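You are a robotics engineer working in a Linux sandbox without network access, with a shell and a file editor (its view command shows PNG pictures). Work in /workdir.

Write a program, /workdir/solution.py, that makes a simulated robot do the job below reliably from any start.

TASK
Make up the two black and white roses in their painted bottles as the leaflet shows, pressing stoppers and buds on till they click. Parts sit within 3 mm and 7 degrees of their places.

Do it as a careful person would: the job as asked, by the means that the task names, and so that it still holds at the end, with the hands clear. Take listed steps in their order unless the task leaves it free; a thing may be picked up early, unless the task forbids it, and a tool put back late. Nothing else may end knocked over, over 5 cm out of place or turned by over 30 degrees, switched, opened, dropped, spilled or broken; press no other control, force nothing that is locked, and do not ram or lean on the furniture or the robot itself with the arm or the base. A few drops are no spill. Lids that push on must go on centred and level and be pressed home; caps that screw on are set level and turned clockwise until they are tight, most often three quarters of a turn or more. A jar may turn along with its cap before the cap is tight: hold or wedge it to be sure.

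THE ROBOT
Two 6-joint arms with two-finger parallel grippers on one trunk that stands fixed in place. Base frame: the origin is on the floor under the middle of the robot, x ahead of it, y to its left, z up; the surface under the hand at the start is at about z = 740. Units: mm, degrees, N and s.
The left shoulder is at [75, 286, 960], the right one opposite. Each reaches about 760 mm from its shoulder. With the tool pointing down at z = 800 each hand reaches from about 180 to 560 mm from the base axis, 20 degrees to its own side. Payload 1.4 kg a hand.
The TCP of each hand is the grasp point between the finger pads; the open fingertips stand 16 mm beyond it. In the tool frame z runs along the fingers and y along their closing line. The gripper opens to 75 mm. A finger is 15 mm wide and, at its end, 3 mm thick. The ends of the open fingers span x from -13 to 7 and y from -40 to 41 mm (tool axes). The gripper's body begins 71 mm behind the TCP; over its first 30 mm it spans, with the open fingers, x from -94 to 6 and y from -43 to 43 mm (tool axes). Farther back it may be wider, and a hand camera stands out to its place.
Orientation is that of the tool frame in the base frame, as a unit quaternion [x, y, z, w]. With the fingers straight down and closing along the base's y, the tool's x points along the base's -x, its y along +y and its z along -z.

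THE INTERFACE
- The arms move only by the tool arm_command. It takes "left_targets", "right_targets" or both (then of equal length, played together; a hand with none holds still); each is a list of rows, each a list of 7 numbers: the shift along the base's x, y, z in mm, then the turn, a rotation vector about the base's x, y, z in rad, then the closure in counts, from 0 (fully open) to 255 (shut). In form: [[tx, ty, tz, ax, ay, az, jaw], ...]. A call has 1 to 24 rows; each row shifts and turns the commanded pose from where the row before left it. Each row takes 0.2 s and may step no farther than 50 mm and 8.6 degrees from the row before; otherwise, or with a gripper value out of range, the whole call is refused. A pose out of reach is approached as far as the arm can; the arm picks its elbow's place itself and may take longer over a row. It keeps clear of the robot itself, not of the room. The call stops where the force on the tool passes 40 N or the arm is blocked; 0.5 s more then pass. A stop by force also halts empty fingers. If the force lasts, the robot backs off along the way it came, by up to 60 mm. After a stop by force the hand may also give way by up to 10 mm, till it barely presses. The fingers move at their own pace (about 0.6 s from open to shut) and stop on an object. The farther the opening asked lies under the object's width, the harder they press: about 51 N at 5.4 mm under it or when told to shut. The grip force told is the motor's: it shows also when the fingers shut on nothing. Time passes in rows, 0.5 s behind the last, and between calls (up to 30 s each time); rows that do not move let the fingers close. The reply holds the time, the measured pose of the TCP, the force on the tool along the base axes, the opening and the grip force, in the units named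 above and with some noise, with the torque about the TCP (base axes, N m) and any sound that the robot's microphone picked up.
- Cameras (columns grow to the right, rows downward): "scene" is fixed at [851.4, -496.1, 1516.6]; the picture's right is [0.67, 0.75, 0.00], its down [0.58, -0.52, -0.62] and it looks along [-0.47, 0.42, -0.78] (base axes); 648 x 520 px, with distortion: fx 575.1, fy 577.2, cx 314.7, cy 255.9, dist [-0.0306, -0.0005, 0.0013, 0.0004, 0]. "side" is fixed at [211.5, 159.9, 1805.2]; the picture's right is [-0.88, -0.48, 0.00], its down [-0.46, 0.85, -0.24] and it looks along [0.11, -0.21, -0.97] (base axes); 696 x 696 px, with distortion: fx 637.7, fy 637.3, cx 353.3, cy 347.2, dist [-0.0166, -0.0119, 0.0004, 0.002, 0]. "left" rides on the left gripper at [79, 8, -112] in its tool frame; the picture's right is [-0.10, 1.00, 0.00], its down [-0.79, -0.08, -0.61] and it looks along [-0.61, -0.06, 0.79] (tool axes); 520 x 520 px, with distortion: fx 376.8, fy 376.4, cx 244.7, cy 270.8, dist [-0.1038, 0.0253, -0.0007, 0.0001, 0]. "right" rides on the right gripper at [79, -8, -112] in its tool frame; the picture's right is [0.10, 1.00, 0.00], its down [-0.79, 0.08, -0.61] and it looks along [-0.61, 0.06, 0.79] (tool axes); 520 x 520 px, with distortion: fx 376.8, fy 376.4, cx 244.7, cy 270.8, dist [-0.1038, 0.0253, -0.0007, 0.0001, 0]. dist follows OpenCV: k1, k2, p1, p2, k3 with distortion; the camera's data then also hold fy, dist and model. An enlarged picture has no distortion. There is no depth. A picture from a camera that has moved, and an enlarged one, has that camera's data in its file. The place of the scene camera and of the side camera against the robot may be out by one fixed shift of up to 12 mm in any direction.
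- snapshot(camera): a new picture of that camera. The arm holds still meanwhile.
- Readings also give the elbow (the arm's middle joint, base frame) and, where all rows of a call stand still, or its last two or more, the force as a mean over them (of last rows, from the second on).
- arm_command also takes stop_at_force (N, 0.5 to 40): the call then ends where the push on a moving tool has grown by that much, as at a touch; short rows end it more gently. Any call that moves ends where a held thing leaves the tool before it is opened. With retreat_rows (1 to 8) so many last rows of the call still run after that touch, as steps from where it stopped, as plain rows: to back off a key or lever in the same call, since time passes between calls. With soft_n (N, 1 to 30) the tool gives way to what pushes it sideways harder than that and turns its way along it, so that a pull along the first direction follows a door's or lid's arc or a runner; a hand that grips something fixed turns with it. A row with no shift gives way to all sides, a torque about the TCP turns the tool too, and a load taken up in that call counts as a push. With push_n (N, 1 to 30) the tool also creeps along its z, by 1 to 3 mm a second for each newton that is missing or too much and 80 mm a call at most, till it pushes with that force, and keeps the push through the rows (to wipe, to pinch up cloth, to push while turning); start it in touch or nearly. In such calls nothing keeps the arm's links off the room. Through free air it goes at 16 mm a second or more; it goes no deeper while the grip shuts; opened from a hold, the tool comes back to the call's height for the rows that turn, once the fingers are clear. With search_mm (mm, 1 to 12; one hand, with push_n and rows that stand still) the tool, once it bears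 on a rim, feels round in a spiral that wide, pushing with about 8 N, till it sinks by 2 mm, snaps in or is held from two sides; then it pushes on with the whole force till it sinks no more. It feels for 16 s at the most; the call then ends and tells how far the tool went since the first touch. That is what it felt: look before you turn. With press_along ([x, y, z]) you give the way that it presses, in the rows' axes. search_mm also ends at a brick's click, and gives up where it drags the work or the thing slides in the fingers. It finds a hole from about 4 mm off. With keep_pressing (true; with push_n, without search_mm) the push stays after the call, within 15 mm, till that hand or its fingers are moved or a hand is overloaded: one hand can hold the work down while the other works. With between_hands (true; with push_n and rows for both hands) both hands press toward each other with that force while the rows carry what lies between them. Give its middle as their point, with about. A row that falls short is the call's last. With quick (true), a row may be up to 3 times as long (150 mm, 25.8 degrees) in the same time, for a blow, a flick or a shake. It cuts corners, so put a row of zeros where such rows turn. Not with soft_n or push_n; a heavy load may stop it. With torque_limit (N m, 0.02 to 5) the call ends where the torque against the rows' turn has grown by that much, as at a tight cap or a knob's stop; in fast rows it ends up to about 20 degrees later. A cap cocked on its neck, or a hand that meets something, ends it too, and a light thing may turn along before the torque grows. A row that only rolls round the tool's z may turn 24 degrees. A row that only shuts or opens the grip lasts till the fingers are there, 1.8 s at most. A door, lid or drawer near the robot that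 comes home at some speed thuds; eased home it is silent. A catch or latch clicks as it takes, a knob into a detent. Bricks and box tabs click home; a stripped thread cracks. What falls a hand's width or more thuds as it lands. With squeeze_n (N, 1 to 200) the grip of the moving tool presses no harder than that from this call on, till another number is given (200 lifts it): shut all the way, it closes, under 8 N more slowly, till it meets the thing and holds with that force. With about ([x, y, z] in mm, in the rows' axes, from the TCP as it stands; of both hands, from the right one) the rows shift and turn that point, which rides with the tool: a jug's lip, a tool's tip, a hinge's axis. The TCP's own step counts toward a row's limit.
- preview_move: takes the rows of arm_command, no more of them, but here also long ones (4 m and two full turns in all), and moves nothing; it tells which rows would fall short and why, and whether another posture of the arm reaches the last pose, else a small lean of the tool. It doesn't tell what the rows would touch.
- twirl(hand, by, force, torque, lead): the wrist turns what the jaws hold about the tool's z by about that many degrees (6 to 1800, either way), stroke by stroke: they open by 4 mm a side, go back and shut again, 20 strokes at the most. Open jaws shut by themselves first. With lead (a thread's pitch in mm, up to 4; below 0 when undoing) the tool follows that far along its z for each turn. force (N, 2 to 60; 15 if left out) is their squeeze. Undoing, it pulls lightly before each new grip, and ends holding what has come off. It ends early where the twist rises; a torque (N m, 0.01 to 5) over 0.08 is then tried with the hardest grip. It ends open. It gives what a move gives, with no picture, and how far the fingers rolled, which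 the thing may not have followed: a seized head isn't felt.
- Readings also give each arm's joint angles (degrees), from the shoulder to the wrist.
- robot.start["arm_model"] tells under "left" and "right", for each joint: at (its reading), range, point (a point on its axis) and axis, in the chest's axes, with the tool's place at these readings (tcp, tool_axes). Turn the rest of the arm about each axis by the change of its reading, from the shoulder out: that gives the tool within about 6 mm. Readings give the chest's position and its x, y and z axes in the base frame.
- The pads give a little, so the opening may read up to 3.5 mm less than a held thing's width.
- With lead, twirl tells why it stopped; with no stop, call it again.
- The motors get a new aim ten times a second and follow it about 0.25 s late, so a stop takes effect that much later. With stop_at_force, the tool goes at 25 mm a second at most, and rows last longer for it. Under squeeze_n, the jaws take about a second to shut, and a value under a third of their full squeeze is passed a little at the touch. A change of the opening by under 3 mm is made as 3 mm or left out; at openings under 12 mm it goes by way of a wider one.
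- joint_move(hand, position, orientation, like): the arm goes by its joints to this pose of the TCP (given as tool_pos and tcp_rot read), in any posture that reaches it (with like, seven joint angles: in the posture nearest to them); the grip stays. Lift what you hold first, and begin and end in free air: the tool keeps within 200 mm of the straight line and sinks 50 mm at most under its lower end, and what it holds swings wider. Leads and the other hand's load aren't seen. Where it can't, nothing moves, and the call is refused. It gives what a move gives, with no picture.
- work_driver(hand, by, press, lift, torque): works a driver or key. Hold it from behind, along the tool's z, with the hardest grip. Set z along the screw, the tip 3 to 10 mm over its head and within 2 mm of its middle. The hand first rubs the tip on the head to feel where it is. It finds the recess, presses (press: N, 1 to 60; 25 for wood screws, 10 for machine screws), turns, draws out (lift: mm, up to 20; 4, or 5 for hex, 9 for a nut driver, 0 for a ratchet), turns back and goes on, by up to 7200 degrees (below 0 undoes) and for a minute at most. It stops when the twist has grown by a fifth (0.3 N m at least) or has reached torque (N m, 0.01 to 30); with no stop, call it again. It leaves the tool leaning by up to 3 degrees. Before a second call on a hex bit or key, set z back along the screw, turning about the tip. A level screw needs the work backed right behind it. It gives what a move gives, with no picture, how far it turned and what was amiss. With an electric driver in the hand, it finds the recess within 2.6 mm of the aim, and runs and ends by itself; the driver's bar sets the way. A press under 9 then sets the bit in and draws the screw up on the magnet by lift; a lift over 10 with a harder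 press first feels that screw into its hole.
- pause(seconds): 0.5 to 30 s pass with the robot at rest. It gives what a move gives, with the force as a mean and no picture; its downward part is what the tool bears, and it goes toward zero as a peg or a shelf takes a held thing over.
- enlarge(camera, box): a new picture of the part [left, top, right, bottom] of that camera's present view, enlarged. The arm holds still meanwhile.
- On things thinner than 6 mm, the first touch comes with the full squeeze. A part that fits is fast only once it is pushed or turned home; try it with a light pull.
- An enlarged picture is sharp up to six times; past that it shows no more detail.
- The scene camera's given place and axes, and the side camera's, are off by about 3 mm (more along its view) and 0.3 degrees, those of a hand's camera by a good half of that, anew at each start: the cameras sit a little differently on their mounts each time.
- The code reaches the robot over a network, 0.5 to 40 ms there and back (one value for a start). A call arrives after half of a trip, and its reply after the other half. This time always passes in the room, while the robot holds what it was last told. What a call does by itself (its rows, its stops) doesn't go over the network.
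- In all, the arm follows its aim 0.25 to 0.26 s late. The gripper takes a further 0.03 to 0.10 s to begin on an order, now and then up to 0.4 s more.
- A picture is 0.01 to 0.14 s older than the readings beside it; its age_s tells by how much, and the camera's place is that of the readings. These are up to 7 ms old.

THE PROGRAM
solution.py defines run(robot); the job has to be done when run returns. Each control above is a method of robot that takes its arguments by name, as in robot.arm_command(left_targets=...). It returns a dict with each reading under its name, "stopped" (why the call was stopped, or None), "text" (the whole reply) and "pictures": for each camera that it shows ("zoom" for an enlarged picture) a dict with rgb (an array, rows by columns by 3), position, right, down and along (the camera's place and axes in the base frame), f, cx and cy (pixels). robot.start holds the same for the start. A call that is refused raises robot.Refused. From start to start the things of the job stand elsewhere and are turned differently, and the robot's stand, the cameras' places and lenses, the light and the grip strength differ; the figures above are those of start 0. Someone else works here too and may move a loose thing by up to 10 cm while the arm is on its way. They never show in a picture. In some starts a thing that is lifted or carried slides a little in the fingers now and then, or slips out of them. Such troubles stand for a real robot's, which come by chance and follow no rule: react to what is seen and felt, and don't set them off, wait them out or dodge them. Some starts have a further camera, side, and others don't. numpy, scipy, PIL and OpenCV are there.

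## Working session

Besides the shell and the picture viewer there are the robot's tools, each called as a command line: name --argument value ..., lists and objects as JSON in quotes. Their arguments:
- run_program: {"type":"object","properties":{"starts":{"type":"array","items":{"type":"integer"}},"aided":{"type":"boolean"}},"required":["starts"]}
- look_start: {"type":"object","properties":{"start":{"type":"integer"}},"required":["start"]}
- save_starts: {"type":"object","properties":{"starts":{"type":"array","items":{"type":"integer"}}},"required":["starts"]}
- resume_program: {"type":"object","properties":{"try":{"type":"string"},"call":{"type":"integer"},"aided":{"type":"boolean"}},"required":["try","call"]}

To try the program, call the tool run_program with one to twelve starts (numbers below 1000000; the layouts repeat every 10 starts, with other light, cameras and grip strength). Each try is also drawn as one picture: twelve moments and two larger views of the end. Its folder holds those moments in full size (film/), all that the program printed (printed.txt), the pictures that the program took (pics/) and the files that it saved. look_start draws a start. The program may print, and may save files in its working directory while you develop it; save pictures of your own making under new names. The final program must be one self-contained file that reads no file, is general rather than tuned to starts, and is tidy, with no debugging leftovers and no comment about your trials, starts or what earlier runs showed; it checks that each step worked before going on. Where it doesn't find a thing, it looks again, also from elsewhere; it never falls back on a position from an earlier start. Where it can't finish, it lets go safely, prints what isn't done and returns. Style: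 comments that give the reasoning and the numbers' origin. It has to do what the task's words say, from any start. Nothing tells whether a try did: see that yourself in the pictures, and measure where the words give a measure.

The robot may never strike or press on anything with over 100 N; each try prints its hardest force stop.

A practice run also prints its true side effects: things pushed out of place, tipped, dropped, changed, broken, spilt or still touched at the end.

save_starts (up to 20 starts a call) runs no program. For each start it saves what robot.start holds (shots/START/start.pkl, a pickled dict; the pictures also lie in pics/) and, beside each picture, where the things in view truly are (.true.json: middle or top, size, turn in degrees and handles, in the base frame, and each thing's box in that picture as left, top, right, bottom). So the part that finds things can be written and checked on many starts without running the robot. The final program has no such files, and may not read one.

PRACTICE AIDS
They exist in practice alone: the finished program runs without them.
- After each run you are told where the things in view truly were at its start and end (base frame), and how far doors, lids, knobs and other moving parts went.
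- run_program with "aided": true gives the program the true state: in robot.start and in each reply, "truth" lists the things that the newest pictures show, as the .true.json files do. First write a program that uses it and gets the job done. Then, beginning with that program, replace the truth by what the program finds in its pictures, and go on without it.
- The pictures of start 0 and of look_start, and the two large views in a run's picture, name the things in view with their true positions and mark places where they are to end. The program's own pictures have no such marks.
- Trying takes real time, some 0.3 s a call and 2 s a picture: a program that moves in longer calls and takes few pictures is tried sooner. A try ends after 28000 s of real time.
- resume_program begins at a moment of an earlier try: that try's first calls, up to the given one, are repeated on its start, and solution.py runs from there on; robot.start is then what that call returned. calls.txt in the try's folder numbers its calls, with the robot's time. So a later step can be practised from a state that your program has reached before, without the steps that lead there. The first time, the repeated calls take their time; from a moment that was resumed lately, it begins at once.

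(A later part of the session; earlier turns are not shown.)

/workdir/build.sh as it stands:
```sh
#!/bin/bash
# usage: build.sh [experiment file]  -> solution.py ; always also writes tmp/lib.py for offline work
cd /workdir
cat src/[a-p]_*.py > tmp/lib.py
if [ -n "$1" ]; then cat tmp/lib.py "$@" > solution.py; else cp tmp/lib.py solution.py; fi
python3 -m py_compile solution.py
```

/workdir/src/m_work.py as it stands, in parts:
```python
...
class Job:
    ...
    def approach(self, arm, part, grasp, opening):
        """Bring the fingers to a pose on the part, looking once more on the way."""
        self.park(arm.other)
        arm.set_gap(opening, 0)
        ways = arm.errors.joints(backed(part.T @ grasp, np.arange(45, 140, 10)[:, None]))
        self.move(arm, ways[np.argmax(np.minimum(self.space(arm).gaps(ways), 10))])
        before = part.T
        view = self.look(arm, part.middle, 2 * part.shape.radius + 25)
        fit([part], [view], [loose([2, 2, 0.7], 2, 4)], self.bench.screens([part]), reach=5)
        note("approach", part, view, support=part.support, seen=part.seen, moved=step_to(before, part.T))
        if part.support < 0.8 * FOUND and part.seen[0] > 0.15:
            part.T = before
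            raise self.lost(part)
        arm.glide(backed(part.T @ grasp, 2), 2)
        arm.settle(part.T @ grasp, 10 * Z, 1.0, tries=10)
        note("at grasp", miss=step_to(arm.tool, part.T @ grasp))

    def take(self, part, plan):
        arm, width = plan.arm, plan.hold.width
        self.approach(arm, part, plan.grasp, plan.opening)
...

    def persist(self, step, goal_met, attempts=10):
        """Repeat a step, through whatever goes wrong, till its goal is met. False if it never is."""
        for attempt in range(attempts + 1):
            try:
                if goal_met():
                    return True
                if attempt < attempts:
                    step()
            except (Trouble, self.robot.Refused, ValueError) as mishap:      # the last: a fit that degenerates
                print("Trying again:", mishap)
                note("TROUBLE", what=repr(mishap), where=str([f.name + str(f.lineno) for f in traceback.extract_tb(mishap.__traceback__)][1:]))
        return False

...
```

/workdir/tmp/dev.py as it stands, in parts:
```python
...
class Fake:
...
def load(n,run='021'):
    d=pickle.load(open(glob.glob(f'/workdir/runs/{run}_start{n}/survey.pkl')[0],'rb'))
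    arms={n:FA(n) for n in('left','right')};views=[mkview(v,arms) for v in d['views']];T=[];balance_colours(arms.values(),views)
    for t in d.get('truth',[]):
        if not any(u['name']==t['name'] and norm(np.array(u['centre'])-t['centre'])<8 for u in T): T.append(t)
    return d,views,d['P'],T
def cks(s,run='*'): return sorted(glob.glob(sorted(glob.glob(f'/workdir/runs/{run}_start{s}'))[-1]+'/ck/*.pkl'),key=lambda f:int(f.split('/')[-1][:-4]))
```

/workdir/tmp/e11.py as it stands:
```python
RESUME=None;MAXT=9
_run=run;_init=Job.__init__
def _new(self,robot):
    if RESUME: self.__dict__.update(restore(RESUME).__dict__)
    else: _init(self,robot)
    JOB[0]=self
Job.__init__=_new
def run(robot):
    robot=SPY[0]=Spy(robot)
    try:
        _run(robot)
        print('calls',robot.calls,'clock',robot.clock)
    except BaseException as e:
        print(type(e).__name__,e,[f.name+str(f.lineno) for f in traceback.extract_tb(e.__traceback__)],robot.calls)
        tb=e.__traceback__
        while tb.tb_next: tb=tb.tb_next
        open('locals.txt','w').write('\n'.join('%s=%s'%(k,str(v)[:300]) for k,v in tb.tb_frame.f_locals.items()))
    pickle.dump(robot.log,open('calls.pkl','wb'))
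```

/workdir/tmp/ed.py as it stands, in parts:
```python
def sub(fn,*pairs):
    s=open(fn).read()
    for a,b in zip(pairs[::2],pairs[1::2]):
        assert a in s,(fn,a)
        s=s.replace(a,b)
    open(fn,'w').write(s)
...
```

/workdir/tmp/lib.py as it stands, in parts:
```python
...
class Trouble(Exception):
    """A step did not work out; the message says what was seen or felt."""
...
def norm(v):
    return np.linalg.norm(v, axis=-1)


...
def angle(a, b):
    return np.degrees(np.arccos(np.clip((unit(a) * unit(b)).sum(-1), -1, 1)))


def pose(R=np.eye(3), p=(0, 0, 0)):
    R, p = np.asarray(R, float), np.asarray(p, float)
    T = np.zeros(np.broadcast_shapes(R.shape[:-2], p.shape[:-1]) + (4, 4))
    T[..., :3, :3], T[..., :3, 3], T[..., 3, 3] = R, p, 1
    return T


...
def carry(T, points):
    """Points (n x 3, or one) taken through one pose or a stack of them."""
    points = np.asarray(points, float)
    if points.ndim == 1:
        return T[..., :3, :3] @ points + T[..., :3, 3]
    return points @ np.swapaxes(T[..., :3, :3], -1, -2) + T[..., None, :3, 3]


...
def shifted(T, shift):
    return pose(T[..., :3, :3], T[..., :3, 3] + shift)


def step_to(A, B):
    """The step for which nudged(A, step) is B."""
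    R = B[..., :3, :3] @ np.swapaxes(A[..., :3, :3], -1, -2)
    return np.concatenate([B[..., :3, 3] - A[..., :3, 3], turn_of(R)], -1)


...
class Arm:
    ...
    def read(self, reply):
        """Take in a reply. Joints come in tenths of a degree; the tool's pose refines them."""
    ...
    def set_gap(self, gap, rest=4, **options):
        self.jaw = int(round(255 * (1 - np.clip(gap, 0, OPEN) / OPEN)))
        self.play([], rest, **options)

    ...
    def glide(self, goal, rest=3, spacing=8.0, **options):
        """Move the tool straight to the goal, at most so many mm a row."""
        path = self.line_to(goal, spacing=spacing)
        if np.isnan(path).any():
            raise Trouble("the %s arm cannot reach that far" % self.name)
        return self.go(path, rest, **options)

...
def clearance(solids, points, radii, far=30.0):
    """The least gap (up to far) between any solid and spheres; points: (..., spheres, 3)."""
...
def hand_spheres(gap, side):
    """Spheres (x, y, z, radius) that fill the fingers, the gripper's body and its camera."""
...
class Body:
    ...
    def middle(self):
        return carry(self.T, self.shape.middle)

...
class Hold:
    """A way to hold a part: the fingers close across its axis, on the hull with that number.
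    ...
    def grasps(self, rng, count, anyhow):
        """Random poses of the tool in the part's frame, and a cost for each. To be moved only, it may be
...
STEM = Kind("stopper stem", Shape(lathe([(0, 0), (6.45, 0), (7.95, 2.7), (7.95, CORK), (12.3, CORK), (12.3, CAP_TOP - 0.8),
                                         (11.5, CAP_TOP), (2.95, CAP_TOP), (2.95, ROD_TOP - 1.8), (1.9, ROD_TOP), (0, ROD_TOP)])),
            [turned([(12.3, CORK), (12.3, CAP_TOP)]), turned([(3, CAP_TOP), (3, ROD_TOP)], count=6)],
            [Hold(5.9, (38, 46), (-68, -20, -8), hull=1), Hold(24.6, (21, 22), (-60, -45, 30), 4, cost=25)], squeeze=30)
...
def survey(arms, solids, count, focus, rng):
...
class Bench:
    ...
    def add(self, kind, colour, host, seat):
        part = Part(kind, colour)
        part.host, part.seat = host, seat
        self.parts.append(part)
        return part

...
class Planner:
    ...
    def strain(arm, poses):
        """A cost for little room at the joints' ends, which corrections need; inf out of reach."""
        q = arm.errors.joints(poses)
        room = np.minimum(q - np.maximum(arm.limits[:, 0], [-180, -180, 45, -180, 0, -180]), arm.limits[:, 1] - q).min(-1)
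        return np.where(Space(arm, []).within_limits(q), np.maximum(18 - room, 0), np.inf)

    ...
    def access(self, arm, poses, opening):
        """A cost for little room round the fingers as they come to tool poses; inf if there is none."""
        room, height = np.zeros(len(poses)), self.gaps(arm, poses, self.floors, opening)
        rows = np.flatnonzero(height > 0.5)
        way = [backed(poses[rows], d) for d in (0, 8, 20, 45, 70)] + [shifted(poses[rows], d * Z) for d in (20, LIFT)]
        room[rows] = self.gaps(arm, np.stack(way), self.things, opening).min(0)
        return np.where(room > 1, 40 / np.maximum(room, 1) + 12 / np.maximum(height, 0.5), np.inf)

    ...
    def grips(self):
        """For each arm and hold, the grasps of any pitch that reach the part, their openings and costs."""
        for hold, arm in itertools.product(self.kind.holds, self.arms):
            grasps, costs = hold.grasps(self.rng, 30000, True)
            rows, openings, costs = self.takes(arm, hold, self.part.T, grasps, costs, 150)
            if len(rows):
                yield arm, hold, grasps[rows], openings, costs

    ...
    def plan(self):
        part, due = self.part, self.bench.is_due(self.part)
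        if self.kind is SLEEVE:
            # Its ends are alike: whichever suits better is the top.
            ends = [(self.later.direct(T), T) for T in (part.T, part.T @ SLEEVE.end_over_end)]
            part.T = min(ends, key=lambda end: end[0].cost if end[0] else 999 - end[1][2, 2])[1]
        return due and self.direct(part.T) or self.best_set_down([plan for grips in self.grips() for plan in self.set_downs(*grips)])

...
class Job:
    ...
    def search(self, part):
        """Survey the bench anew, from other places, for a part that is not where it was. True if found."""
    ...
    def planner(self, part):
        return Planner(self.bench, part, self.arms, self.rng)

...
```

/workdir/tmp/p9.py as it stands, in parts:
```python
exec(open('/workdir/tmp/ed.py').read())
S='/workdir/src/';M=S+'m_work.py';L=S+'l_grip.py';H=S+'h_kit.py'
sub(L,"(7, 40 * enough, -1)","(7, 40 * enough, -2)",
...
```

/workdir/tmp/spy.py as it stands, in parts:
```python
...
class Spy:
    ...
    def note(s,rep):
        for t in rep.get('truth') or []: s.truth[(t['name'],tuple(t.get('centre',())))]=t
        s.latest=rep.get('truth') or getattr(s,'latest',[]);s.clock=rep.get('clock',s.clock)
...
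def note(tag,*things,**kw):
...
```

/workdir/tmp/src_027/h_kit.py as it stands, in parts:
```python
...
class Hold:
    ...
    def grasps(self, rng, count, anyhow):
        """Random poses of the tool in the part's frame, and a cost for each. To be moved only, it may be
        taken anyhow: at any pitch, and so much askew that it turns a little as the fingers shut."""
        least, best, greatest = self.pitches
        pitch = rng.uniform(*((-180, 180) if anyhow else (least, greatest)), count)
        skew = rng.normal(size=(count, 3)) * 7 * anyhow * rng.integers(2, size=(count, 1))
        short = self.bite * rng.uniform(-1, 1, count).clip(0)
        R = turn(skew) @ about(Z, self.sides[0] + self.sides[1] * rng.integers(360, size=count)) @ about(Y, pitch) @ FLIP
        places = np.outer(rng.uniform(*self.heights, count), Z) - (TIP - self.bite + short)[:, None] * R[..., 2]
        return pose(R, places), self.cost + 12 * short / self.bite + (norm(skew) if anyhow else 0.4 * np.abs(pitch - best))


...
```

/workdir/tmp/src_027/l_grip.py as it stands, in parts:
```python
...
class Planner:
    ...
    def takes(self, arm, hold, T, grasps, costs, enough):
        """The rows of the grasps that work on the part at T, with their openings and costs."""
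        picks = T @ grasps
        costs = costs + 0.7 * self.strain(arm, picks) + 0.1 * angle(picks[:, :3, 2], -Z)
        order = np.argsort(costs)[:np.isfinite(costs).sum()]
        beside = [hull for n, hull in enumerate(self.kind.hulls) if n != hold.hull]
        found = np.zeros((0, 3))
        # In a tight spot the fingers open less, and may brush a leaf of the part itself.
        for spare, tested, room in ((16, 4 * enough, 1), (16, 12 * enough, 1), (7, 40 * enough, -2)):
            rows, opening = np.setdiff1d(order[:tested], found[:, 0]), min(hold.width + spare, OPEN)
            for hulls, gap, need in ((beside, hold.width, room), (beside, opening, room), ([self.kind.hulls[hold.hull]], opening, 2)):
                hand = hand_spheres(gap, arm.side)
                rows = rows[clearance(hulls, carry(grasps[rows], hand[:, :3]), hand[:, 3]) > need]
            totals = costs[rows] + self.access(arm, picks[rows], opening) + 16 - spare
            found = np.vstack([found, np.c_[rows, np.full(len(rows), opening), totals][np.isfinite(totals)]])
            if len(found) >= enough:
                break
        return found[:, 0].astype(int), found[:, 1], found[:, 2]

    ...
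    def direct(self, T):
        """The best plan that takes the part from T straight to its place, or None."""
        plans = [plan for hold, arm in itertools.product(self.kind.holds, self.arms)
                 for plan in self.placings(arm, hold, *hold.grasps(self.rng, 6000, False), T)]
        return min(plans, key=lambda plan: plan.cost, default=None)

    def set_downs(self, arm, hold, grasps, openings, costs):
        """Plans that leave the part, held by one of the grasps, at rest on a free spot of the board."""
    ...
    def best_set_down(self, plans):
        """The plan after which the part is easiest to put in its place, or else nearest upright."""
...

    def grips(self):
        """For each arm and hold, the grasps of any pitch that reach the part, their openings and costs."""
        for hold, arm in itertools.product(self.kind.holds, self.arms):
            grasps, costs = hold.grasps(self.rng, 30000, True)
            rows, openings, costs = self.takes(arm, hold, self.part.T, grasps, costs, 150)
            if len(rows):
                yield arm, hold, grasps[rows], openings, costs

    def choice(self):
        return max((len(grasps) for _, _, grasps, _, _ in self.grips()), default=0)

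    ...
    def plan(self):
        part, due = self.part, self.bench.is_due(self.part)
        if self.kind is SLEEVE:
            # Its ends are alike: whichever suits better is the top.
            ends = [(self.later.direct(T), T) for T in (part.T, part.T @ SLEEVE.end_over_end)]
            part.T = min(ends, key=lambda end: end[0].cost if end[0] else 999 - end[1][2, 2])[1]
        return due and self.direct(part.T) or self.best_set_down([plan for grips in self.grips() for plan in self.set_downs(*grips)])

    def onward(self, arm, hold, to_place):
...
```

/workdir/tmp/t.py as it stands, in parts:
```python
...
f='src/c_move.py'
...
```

```bash
cd /workdir/tmp; cat > t83.py <<'E'
from dev import *
import dev
def ck(s,lo,hi,run='*'):
    d=pickle.load(open(sorted(glob.glob(f'/workdir/runs/{run}_start{s}'))[-1]+'/survey.pkl','rb'))
    class U(Up):
        def persistent_load(s,p): return Fake(d['start']) if p=='robot' else super().persistent_load(p)
    return [U(open(f,'rb')).load() for f in cks(s,run) if lo<=int(f.split('/')[-1][:-4])<=hi]
if __name__=='__main__':
  for s,lo,hi in ((83,532,532),(83,625,625),(73,430,430),(73,523,523)):
    for job,c in ck(s,lo,hi,'027'):
        p=next(p for p in job.bench.parts if not p.done);pl=job.plan
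        def room(g,op):
            hand=hand_spheres(op,1);return clearance(p.kind.hulls[1:],carry(g,hand[:,:3]),hand[:,3])
        print(s,c,'failed plan: room %.1f'%room(pl.grasp[None],pl.opening)[0],'tip',carry(pl.grasp,11*Z).round(1),p.middle.round())
        P=job.planner(p)
        for arm,hold,g,op,cost in P.grips():
            r=np.array([room(x[None],o)[0] for x,o in zip(g,op)]);i=np.argsort(-r)[:3]
            print('  ',arm.name,hold.heights,len(g),'room best',r[i].round(1),'cost',cost[i].round(),'cheapest',cost.min().round(),r[cost.argmin()].round(1))
        for k in range(2):
            t=time.time();pl=P.plan();print('   plan room %.1f'%room(pl.grasp[None],pl.opening)[0],pl.opening,carry(pl.grasp,11*Z).round(1),'pitch %d'%np.degrees(np.arctan2(pl.grasp[2,0],-pl.grasp[2,2])),'%.0fs'%(time.time()-t))
E
python3 t83.py
```

```text
83 532 failed plan: room -0.5 tip [ 0.  0. 19.] [664. 180. 751.]
   left (14.5, 16.5) 1 room best [-1.9] cost [58.] cheapest 58.0 -1.9
   left (17, 21) 10 room best [-0.8 -1.1 -1.2] cost [80. 90. 79.] cheapest 63.0 -1.8
   plan room -1.5 20.2 [ 0.  -3.3 16.6] pitch -106 5s
   plan room -1.9 20.2 [ 0.  -4.3 14.1] pitch -107 10s
83 625 failed plan: room -1.7 tip [ 0.3  3.  18.9] [667. 177. 751.]
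   left (14.5, 16.5) 4 room best [-1.8 -1.9 -1.9] cost [59. 56. 47.] cheapest 47.0 -1.9
   left (17, 21) 6 room best [-0.4 -1.3 -1.4] cost [58. 78. 75.] cheapest 58.0 -0.4
   plan room -2.0 20.2 [ 0.3  2.8 15.2] pitch -108 7s
   plan room -1.9 20.2 [ 0.2  1.6 15.2] pitch -110 11s
73 430 failed plan: room -2.0 tip [-0.  -2.9 17.5] [653. 151. 752.]
   left (14.5, 16.5) 1 room best [-2.] cost [46.] cheapest 46.0 -2.0
   left (17, 21) 23 room best [ 0.1 -0.1 -0.3] cost [59. 79. 57.] cheapest 52.0 -1.7
   plan room -2.0 20.2 [ 0.   0.  15.8] pitch -106 12s
   plan room -1.9 20.2 [ 0.   0.  18.5] pitch -109 10s
73 523 failed plan: room -1.9 tip [ 0.   2.2 13.3] [665. 148. 751.]
   left (14.5, 16.5) 2 room best [-1.3 -1.4] cost [38. 37.] cheapest 37.0 -1.4
   left (17, 21) 1 room best [-1.8] cost [58.] cheapest 58.0 -1.8
   plan room -1.9 20.2 [-0.1  2.8 13.2] pitch -129 9s
   plan room -1.9 20.2 [ 0.   3.6 15.1] pitch -132 5s
```

```bash
cd /workdir/tmp; cat > t84.py <<'E'
from t83 import *
for s,lo,hi in ((83,532,532),(73,430,430),(73,523,523)):
    for job,c in ck(s,lo,hi,'027'):
        p=next(p for p in job.bench.parts if not p.done);P=job.planner(p);print(s,c,'tilt %d'%angle(p.T[:3,2],Z),p.T[:3,2].round(2))
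        for hs in ((17,19),(19,21),(21,22.5),(22.5,24)):
            hold=Hold(13.2,hs,(-55,-28,20));arm=job.arms[0]
            g,cost=hold.grasps(P.rng,200000,True);st=P.strain(arm,p.T@g);ok=np.isfinite(st);g=g[ok];st=st[ok]
            out=[]
            for op in (20.2,18.2):
                hand=hand_spheres(op,1);r=clearance(p.kind.hulls[1:],carry(g,hand[:,:3]),hand[:,3]);k=np.flatnonzero(r>-2)
                k=k[clearance(p.kind.hulls[:1],carry(g[k],hand[:,:3]),hand[:,3])>(op-13.2)/2-1.5]
                a=P.access(arm,p.T@g[k],op);k=k[np.isfinite(a)];i=k[np.argsort(-r[k])[:3]]
                out.append('op%.0f n=%d n>1:%d best %s pitch %s tipy %s'%(op,len(k),(r[k]>1).sum(),r[i].round(1),np.degrees(np.arctan2(g[i,2,0],-g[i,2,2])).round(),carry(g[i],16*Z)[:,1].round(1)))
            print('  ',hs,' | '.join(out))
E
python3 t84.py
```

```text
83 532 tilt 72 [ 0.93 -0.19  0.3 ]
   (17, 19) op20 n=52 n>1:0 best [-0.6 -0.9 -1. ] pitch [-108. -108. -108.] tipy [0.2 0.7 1.3] | op18 n=62 n>1:0 best [-0.2 -0.4 -0.5] pitch [-108. -108. -108.] tipy [0.2 0.7 3.5]
   (19, 21) op20 n=70 n>1:0 best [ 0.  -0.  -0.1] pitch [-107. -109. -108.] tipy [1.1 4.7 3.5] | op18 n=83 n>1:0 best [0.6 0.5 0.5] pitch [-109. -107. -108.] tipy [4.7 1.1 3.5]
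   (21, 22.5) op20 n=82 n>1:1 best [1.1 0.9 0.8] pitch [-109. -110. -108.] tipy [0.7 3.  2.7] | op18 n=104 n>1:6 best [1.7 1.4 1.2] pitch [-109. -108. -109.] tipy [0.7 2.7 1.8]
   (22.5, 24) op20 n=86 n>1:12 best [2.5 1.8 1.7] pitch [-108. -110. -108.] tipy [1.  0.1 1.6] | op18 n=101 n>1:21 best [3.1 2.5 2.1] pitch [-108. -110. -110.] tipy [1.  0.1 0. ]
73 430 tilt 72 [ 0.93 -0.19  0.3 ]
   (17, 19) op20 n=103 n>1:0 best [-0.7 -0.7 -0.7] pitch [-106. -106. -108.] tipy [4.8 2.4 4.7] | op18 n=186 n>1:0 best [-0.  -0.1 -0.1] pitch [-106. -108. -106.] tipy [4.8 4.7 2.9]
   (19, 21) op20 n=173 n>1:0 best [0.5 0.4 0.3] pitch [-108. -109. -107.] tipy [3.8 3.4 1.7] | op18 n=206 n>1:0 best [0.9 0.8 0.7] pitch [-107. -112. -109.] tipy [1.7 2.9 2.2]
   (21, 22.5) op20 n=210 n>1:5 best [1.5 1.2 1.1] pitch [-106. -107. -112.] tipy [2.9 2.2 2.3] | op18 n=234 n>1:20 best [1.7 1.6 1.6] pitch [-107. -106. -108.] tipy [1.4 2.9 0.9]
   (22.5, 24) op20 n=235 n>1:30 best [2.4 2.  1.8] pitch [-108. -111. -110.] tipy [1.5 1.1 0.2] | op18 n=238 n>1:60 best [2.8 2.6 2.4] pitch [-108. -111. -110.] tipy [1.5 1.1 0.2]
73 523 tilt 89 [ 0.98 -0.2   0.01]
   (17, 19) op20 n=14 n>1:0 best [-1.6 -1.6 -1.7] pitch [-134. -129. -125.] tipy [-1.2 -1.3 -0.3] | op18 n=43 n>1:0 best [-1.5 -1.5 -1.7] pitch [-129. -130. -132.] tipy [-0.1 -0.6 -0.4]
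   (19, 21) op20 n=30 n>1:0 best [-1.5 -1.6 -1.7] pitch [-127. -127. -127.] tipy [-2.9 -2.6 -2.4] | op18 n=39 n>1:0 best [-1.  -1.1 -1.1] pitch [-127. -127. -127.] tipy [-2.6 -2.4 -2.9]
   (21, 22.5) op20 n=29 n>1:0 best [-1.  -1.2 -1.2] pitch [-127. -128. -126.] tipy [-1.6 -2.3 -1.8] | op18 n=42 n>1:0 best [-0.4 -0.6 -0.7] pitch [-127. -126. -129.] tipy [-1.6 -1.8 -0.8]
   (22.5, 24) op20 n=48 n>1:0 best [-0.3 -0.5 -0.5] pitch [-127. -129. -129.] tipy [-1.2 -0.7 -0.9] | op18 n=71 n>1:0 best [ 0.   0.  -0.1] pitch [-127. -128. -129.] tipy [-1.2 -0.3 -0.7]
```

```bash
cd /workdir; python3 - <<'E'
import glob,re,numpy as np
out=[];n=0
for f in sorted(glob.glob('runs/02[67]_start*/log.txt')):
    L=open(f).read().split('\n')
    for i,l in enumerate(L):
        if 'at grasp' in l:
            m=np.array(eval(re.search(r'miss=(\S+)',l)[1]));n+=1
            if np.linalg.norm(m[:3])>2.3: print(f[14:16],l.split()[0],' '.join(L[i-1].split()[3:6]),m[:3],' '.join(L[i+1].split()[3:]),'|',re.sub(r'seen=\S+','',' '.join(L[i+2].split()[2:]))[:110])
print(n)
E
```

```text
53 156 pink bottle support=0.66 [-0.2  0.  -2.5] gap=44.4 grip=37.4 | grip pink bottle support=[0.73,0.73]  moved=[-0.7,0.1,-0.2,0.1,0.7,0.1] gap=44.4 #10
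53 586 green leaf sprig [-6.  -1.5 -9.4] gap=11.3 grip=14.9 | grip green leaf sprig support=[0.01,0.14]  moved=[-7.9,0.9,-18.0,2.2,41.9,0.9] gap=11.3 #49
53 613 green leaf sprig [ 0.1 -1.4 -8.2] gap=0.0 grip=25.5 | TROUBLE what=Trouble('the fingers did not close on the green leaf sprig') where=['<lambda>2353', 'advance2308'
60 529 blue bottle support=0.63 [-1.1 -2.5 -5. ] gap=42.9 grip=40.0 | grip blue bottle support=[0.7,0.7]  moved=[-0.9,-0.3,-0.0,0.6,0.6,-1.1] gap=42.9 #38
61 1076 black medium cup [-0.8  0.1 -3. ] gap=40.3 grip=7.5 | grip black medium cup support=[0.63,0.63]  moved=[1.1,0.5,-0.9,0.2,0.6,0.0] gap=40.3 #114
63 793 green leaf sprig [ -9.5   5.8 -15.4] gap=0.0 grip=40.9 | TROUBLE what=Trouble('the fingers did not close on the green leaf sprig') where=['<lambda>2353', 'advance2308'
63 816 green leaf sprig [-3.5 -0.  -0.6] gap=12.5 grip=7.2 | grip green leaf sprig support=[0.67,0.67]  moved=[0.7,0.0,-0.5,0.0,-0.2,-0.2] gap=12.5 #68
63 1355 black medium cup [ 0.3 -1.  -2.3] gap=41.2 grip=5.9 | grip black medium cup support=[0.63,0.63]  moved=[0.2,0.2,1.2,0.0,0.1,-0.5] gap=41.2 #133
64 432 green leaf sprig [-2.6 -1.2 -5.7] gap=12.2 grip=8.0 | grip green leaf sprig support=[0.55,0.55]  moved=[-1.4,-0.2,-0.4,-2.2,0.3,-4.2] gap=12.2 #40
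67 472 green leaf sprig [-3.1 -2.1 -1.4] gap=12.2 grip=6.7 | grip green leaf sprig support=[0.66,0.66]  moved=[0.2,0.1,0.6,1.1,-0.3,-0.1] gap=12.2 #42
70 659 green leaf sprig [-1.4  1.2 -1.6] gap=12.2 grip=8.6 | grip green leaf sprig support=[0.48,0.48]  moved=[0.5,0.4,0.3,-0.6,0.0,-1.2] gap=12.2 #55
70 1250 white bud support=0.77 [ 0.3  1.2 -2.9] gap=16.0 grip=13.1 | grip white bud support=[0.76,0.76]  moved=[2.8,-0.3,-1.2,0.7,-0.2,-1.2] gap=16.0 #134
72 548 green leaf sprig [-0.8 -0.3 -2.4] gap=12.2 grip=12.5 | grip green leaf sprig support=[0.69,0.69]  moved=[0.2,-0.3,0.3,1.0,0.9,1.5] gap=12.2 #53
73 428 green leaf sprig [-4.9 -0.  -9.1] gap=0.0 grip=10.3 | TROUBLE what=Trouble('the fingers did not close on the green leaf sprig') where=['<lambda>2388', 'advance2343'
73 521 green leaf sprig [-3.5  2.9 -9. ] gap=0.0 grip=10.7 | TROUBLE what=Trouble('the fingers did not close on the green leaf sprig') where=['<lambda>2388', 'advance2343'
75 411 green leaf sprig [-4.  -0.4 -3.5] gap=11.4 grip=20.4 | grip green leaf sprig support=[0.36,0.36]  moved=[-0.8,0.6,-0.1,-2.1,-0.4,4.1] gap=11.4 #42
77 392 green leaf sprig [-4.  -2.1 -1.7] gap=11.3 grip=21.4 | grip green leaf sprig support=[0.72,0.72]  moved=[-0.5,0.1,0.3,0.7,0.4,1.0] gap=11.3 #38
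82 617 green leaf sprig [-1.3 -0.5 -3.5] gap=12.5 grip=9.5 | grip green leaf sprig support=[0.69,0.69]  moved=[-0.2,-0.1,-0.8,1.6,0.8,1.6] gap=12.5 #62
83 530 green leaf sprig [ -8.2   5.3 -14.2] gap=0.0 grip=0.1 | TROUBLE what=Trouble('the fingers did not close on the green leaf sprig') where=['<lambda>2388', 'advance2343'
83 623 green leaf sprig [-5.2 -0.1 -8.8] gap=0.0 grip=9.5 | TROUBLE what=Trouble('the fingers did not close on the green leaf sprig') where=['<lambda>2388', 'advance2343'
527
```

```bash
cd /workdir/src; cat > ../tmp/x.py <<'E'
from ed import *
sub('h_kit.py','''        taken anyhow: at any pitch, and so much askew that it turns a little as the fingers shut."""''',
'''        taken anyhow: at any pitch, off the pads' middle, and so askew that it turns a little as they shut."""''',
'''        return pose(R, places), self.cost''','''        places += 4 * anyhow * rng.uniform(-1, 1, (count, 1)).clip(0) * R[..., 0]
        return pose(R, places), self.cost''')
sub('l_grip.py','''            for hulls, gap, need in ((beside, hold.width, room), (beside, opening, room), ([self.kind.hulls[hold.hull]], opening, 2)):
                hand = hand_spheres(gap, arm.side)
                rows = rows[clearance(hulls, carry(grasps[rows], hand[:, :3]), hand[:, 3]) > need]
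            totals = costs[rows] + self.access(arm, picks[rows], opening) + 16 - spare
''','''            tight = np.zeros(len(grasps))
            for hulls, gap, need in ((beside, hold.width, brush), (beside, opening, brush), (gripped, opening, 2)):
                hand = hand_spheres(gap, arm.side)
                room = clearance(hulls, carry(grasps[rows], hand[:, :3]), hand[:, 3])
                tight[rows] = np.maximum(tight[rows], 2 - room)
                rows = rows[room > need]
            totals = costs[rows] + self.access(arm, picks[rows], opening) + 16 - spare + 20 * tight[rows]
''','''for spare, tested, room in (''','''for spare, tested, brush in (''',
'''        beside = [hull for n, hull in enumerate(self.kind.hulls) if n != hold.hull]
''','''        gripped = [self.kind.hulls[hold.hull]]
        beside = [hull for hull in self.kind.hulls if hull not in gripped]
''')
sub('m_work.py','''        note("at grasp", miss=step_to(arm.tool, part.T @ grasp))
''','''        note("at grasp", miss=step_to(arm.tool, part.T @ grasp))
        if norm(step_to(arm.tool, part.T @ grasp)[:3]) > 7.5:      # shutting now would only flick it away
            raise Trouble("the fingers cannot get round the %s" % part)
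''','''goal_met, attempts=10):''','''goal_met, attempts=16):''')
E
PYTHONPATH=../tmp python3 ../tmp/x.py; cd ..; ./build.sh tmp/spy.py tmp/e11.py; cd tmp; python3 t83.py
```

```text
83 532 failed plan: room -0.5 tip [ 0.  0. 19.] [664. 180. 751.]
   left (14.5, 16.5) 1 room best [-1.9] cost [135.] cheapest 135.0 -1.9
   left (17, 21) 2 room best [-0.5 -1.2] cost [124. 129.] cheapest 124.0 -0.5
   plan room -0.7 20.2 [-0.  -4.6 17.5] pitch -106 10s
   plan room -1.9 20.2 [ 0.3 -3.  11. ] pitch -108 11s
83 625 failed plan: room -1.7 tip [ 0.3  3.  18.9] [667. 177. 751.]
   left (14.5, 16.5) 3 room best [-1.8 -1.9 -2. ] cost [134. 125. 136.] cheapest 125.0 -1.9
   left (17, 21) 7 room best [-0.6 -1.  -1.6] cost [122. 122. 138.] cheapest 122.0 -0.6
   plan room -1.8 20.2 [ 0.7  3.1 10.6] pitch -104 8s
   plan room -0.4 20.2 [ 0.1  1.3 19.9] pitch -113 8s
73 430 failed plan: room -2.0 tip [-0.  -2.9 17.5] [653. 151. 752.]
   left (14.5, 16.5) 4 room best [-0.7 -1.  -1.9] cost [109. 128. 112.] cheapest 109.0 -0.7
   left (17, 21) 16 room best [-0.7 -0.7 -0.9] cost [108. 109. 130.] cheapest 108.0 -0.7
   plan room -0.7 20.2 [ 0.   0.  20.8] pitch -110 10s
   plan room -0.1 20.2 [-0.  -0.5 19.4] pitch -106 9s
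73 523 failed plan: room -1.9 tip [ 0.   2.2 13.3] [665. 148. 751.]
   left (14.5, 16.5) 5 room best [-1.3 -1.4 -1.6] cost [111. 113. 123.] cheapest 111.0 -1.3
   plan room -1.7 20.2 [-0.   1.1 10. ] pitch -127 6s
   plan room -1.9 20.2 [-0.3  3.3 13.4] pitch -131 5s
```

```bash
cd /workdir/src; cat > ../tmp/x.py <<'E'
from ed import *
sub('h_kit.py','''        places += 4 * anyhow * rng.uniform(-1, 1, (count, 1)).clip(0) * R[..., 0]
''','''        places += anyhow * rng.choice([-2.5, 0, 0, 2.5], (count, 1)) * R[..., 0]
''')
sub('l_grip.py','''    def grips(self):''','''    def grips(self, count=30000):''','''hold.grasps(self.rng, 30000, True)''','''hold.grasps(self.rng, count, True)''',
'''        return due and self.direct(part.T) or self.best_set_down([plan for grips in self.grips() for plan in self.set_downs(*grips)])
''','''        plan = due and self.direct(part.T)
        if plan:
            return plan
        count = 30000 if self.choice() > 60 else 250000         # few grasps fit in an awkward spot
        return self.best_set_down([plan for grips in self.grips(count) for plan in self.set_downs(*grips)])
''')
E
PYTHONPATH=../tmp python3 ../tmp/x.py; cd ..; ./build.sh tmp/spy.py tmp/e11.py; cd tmp; python3 t83.py | grep -v "   left"
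```

```text
83 532 failed plan: room -0.5 tip [ 0.  0. 19.] [664. 180. 751.]
   plan room 0.3 20.2 [-0.  -0.8 20.4] pitch -108 14s
   plan room 0.2 20.2 [-0.  -0.7 20.1] pitch -109 16s
83 625 failed plan: room -1.7 tip [ 0.3  3.  18.9] [667. 177. 751.]
   plan room -1.6 20.2 [ 0.1  1.  18.7] pitch -113 15s
   plan room 0.1 20.2 [ 0.5  4.7 21.3] pitch -116 15s
73 430 failed plan: room -2.0 tip [-0.  -2.9 17.5] [653. 151. 752.]
   plan room -1.1 20.2 [-0.  -1.  18.7] pitch -112 18s
   plan room 1.6 20.2 [ 0.  -2.7 22.5] pitch -111 19s
73 523 failed plan: room -1.9 tip [ 0.   2.2 13.3] [665. 148. 751.]
   plan room -1.9 20.2 [-0.   3.8 15.2] pitch -131 19s
   plan room -2.0 20.2 [-0.   2.5 16.4] pitch -130 19s
```

```bash
cd /workdir; cat > tmp/e12.py <<'E'
# dev only: forced drops; stop after the first sprig
_take=Job.take;_adv=Job.advance;DROPPED=set()
def take(self,part,plan):
    _take(self,part,plan);arm=plan.arm
    lay3=self.bench.parts[1].last_seen is not None and self.bench.base.middle[0]>455 and self.bench.base.middle[1]>20 and FAR[0]
    if part.kind is STEM and not lay3 and str(part) not in DROPPED:
        DROPPED.add(str(part));r=np.random.default_rng(int(abs(arm.q).sum()*100))
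        arm.glide(shifted(arm.tool,np.r_[r.uniform(-45,10),r.uniform(-30,30),0]))
        h,arm.held=arm.held,None;arm.set_gap(25);arm.held=h;note('FORCED DROP',part);arm.set_gap(0,5)
FAR=[None]
def advance(self,part):
    if FAR[0] is None: FAR[0]=self.bench.parts[1].middle[0]>690
    if self.bench.parts[5 if FAR[0] else 4].done: raise KeyboardInterrupt('enough')
    _adv(self,part)
Job.take=take;Job.advance=advance;MAXT=14
E
./build.sh tmp/spy.py tmp/e11.py tmp/e12.py
```

```text
(no output)
```

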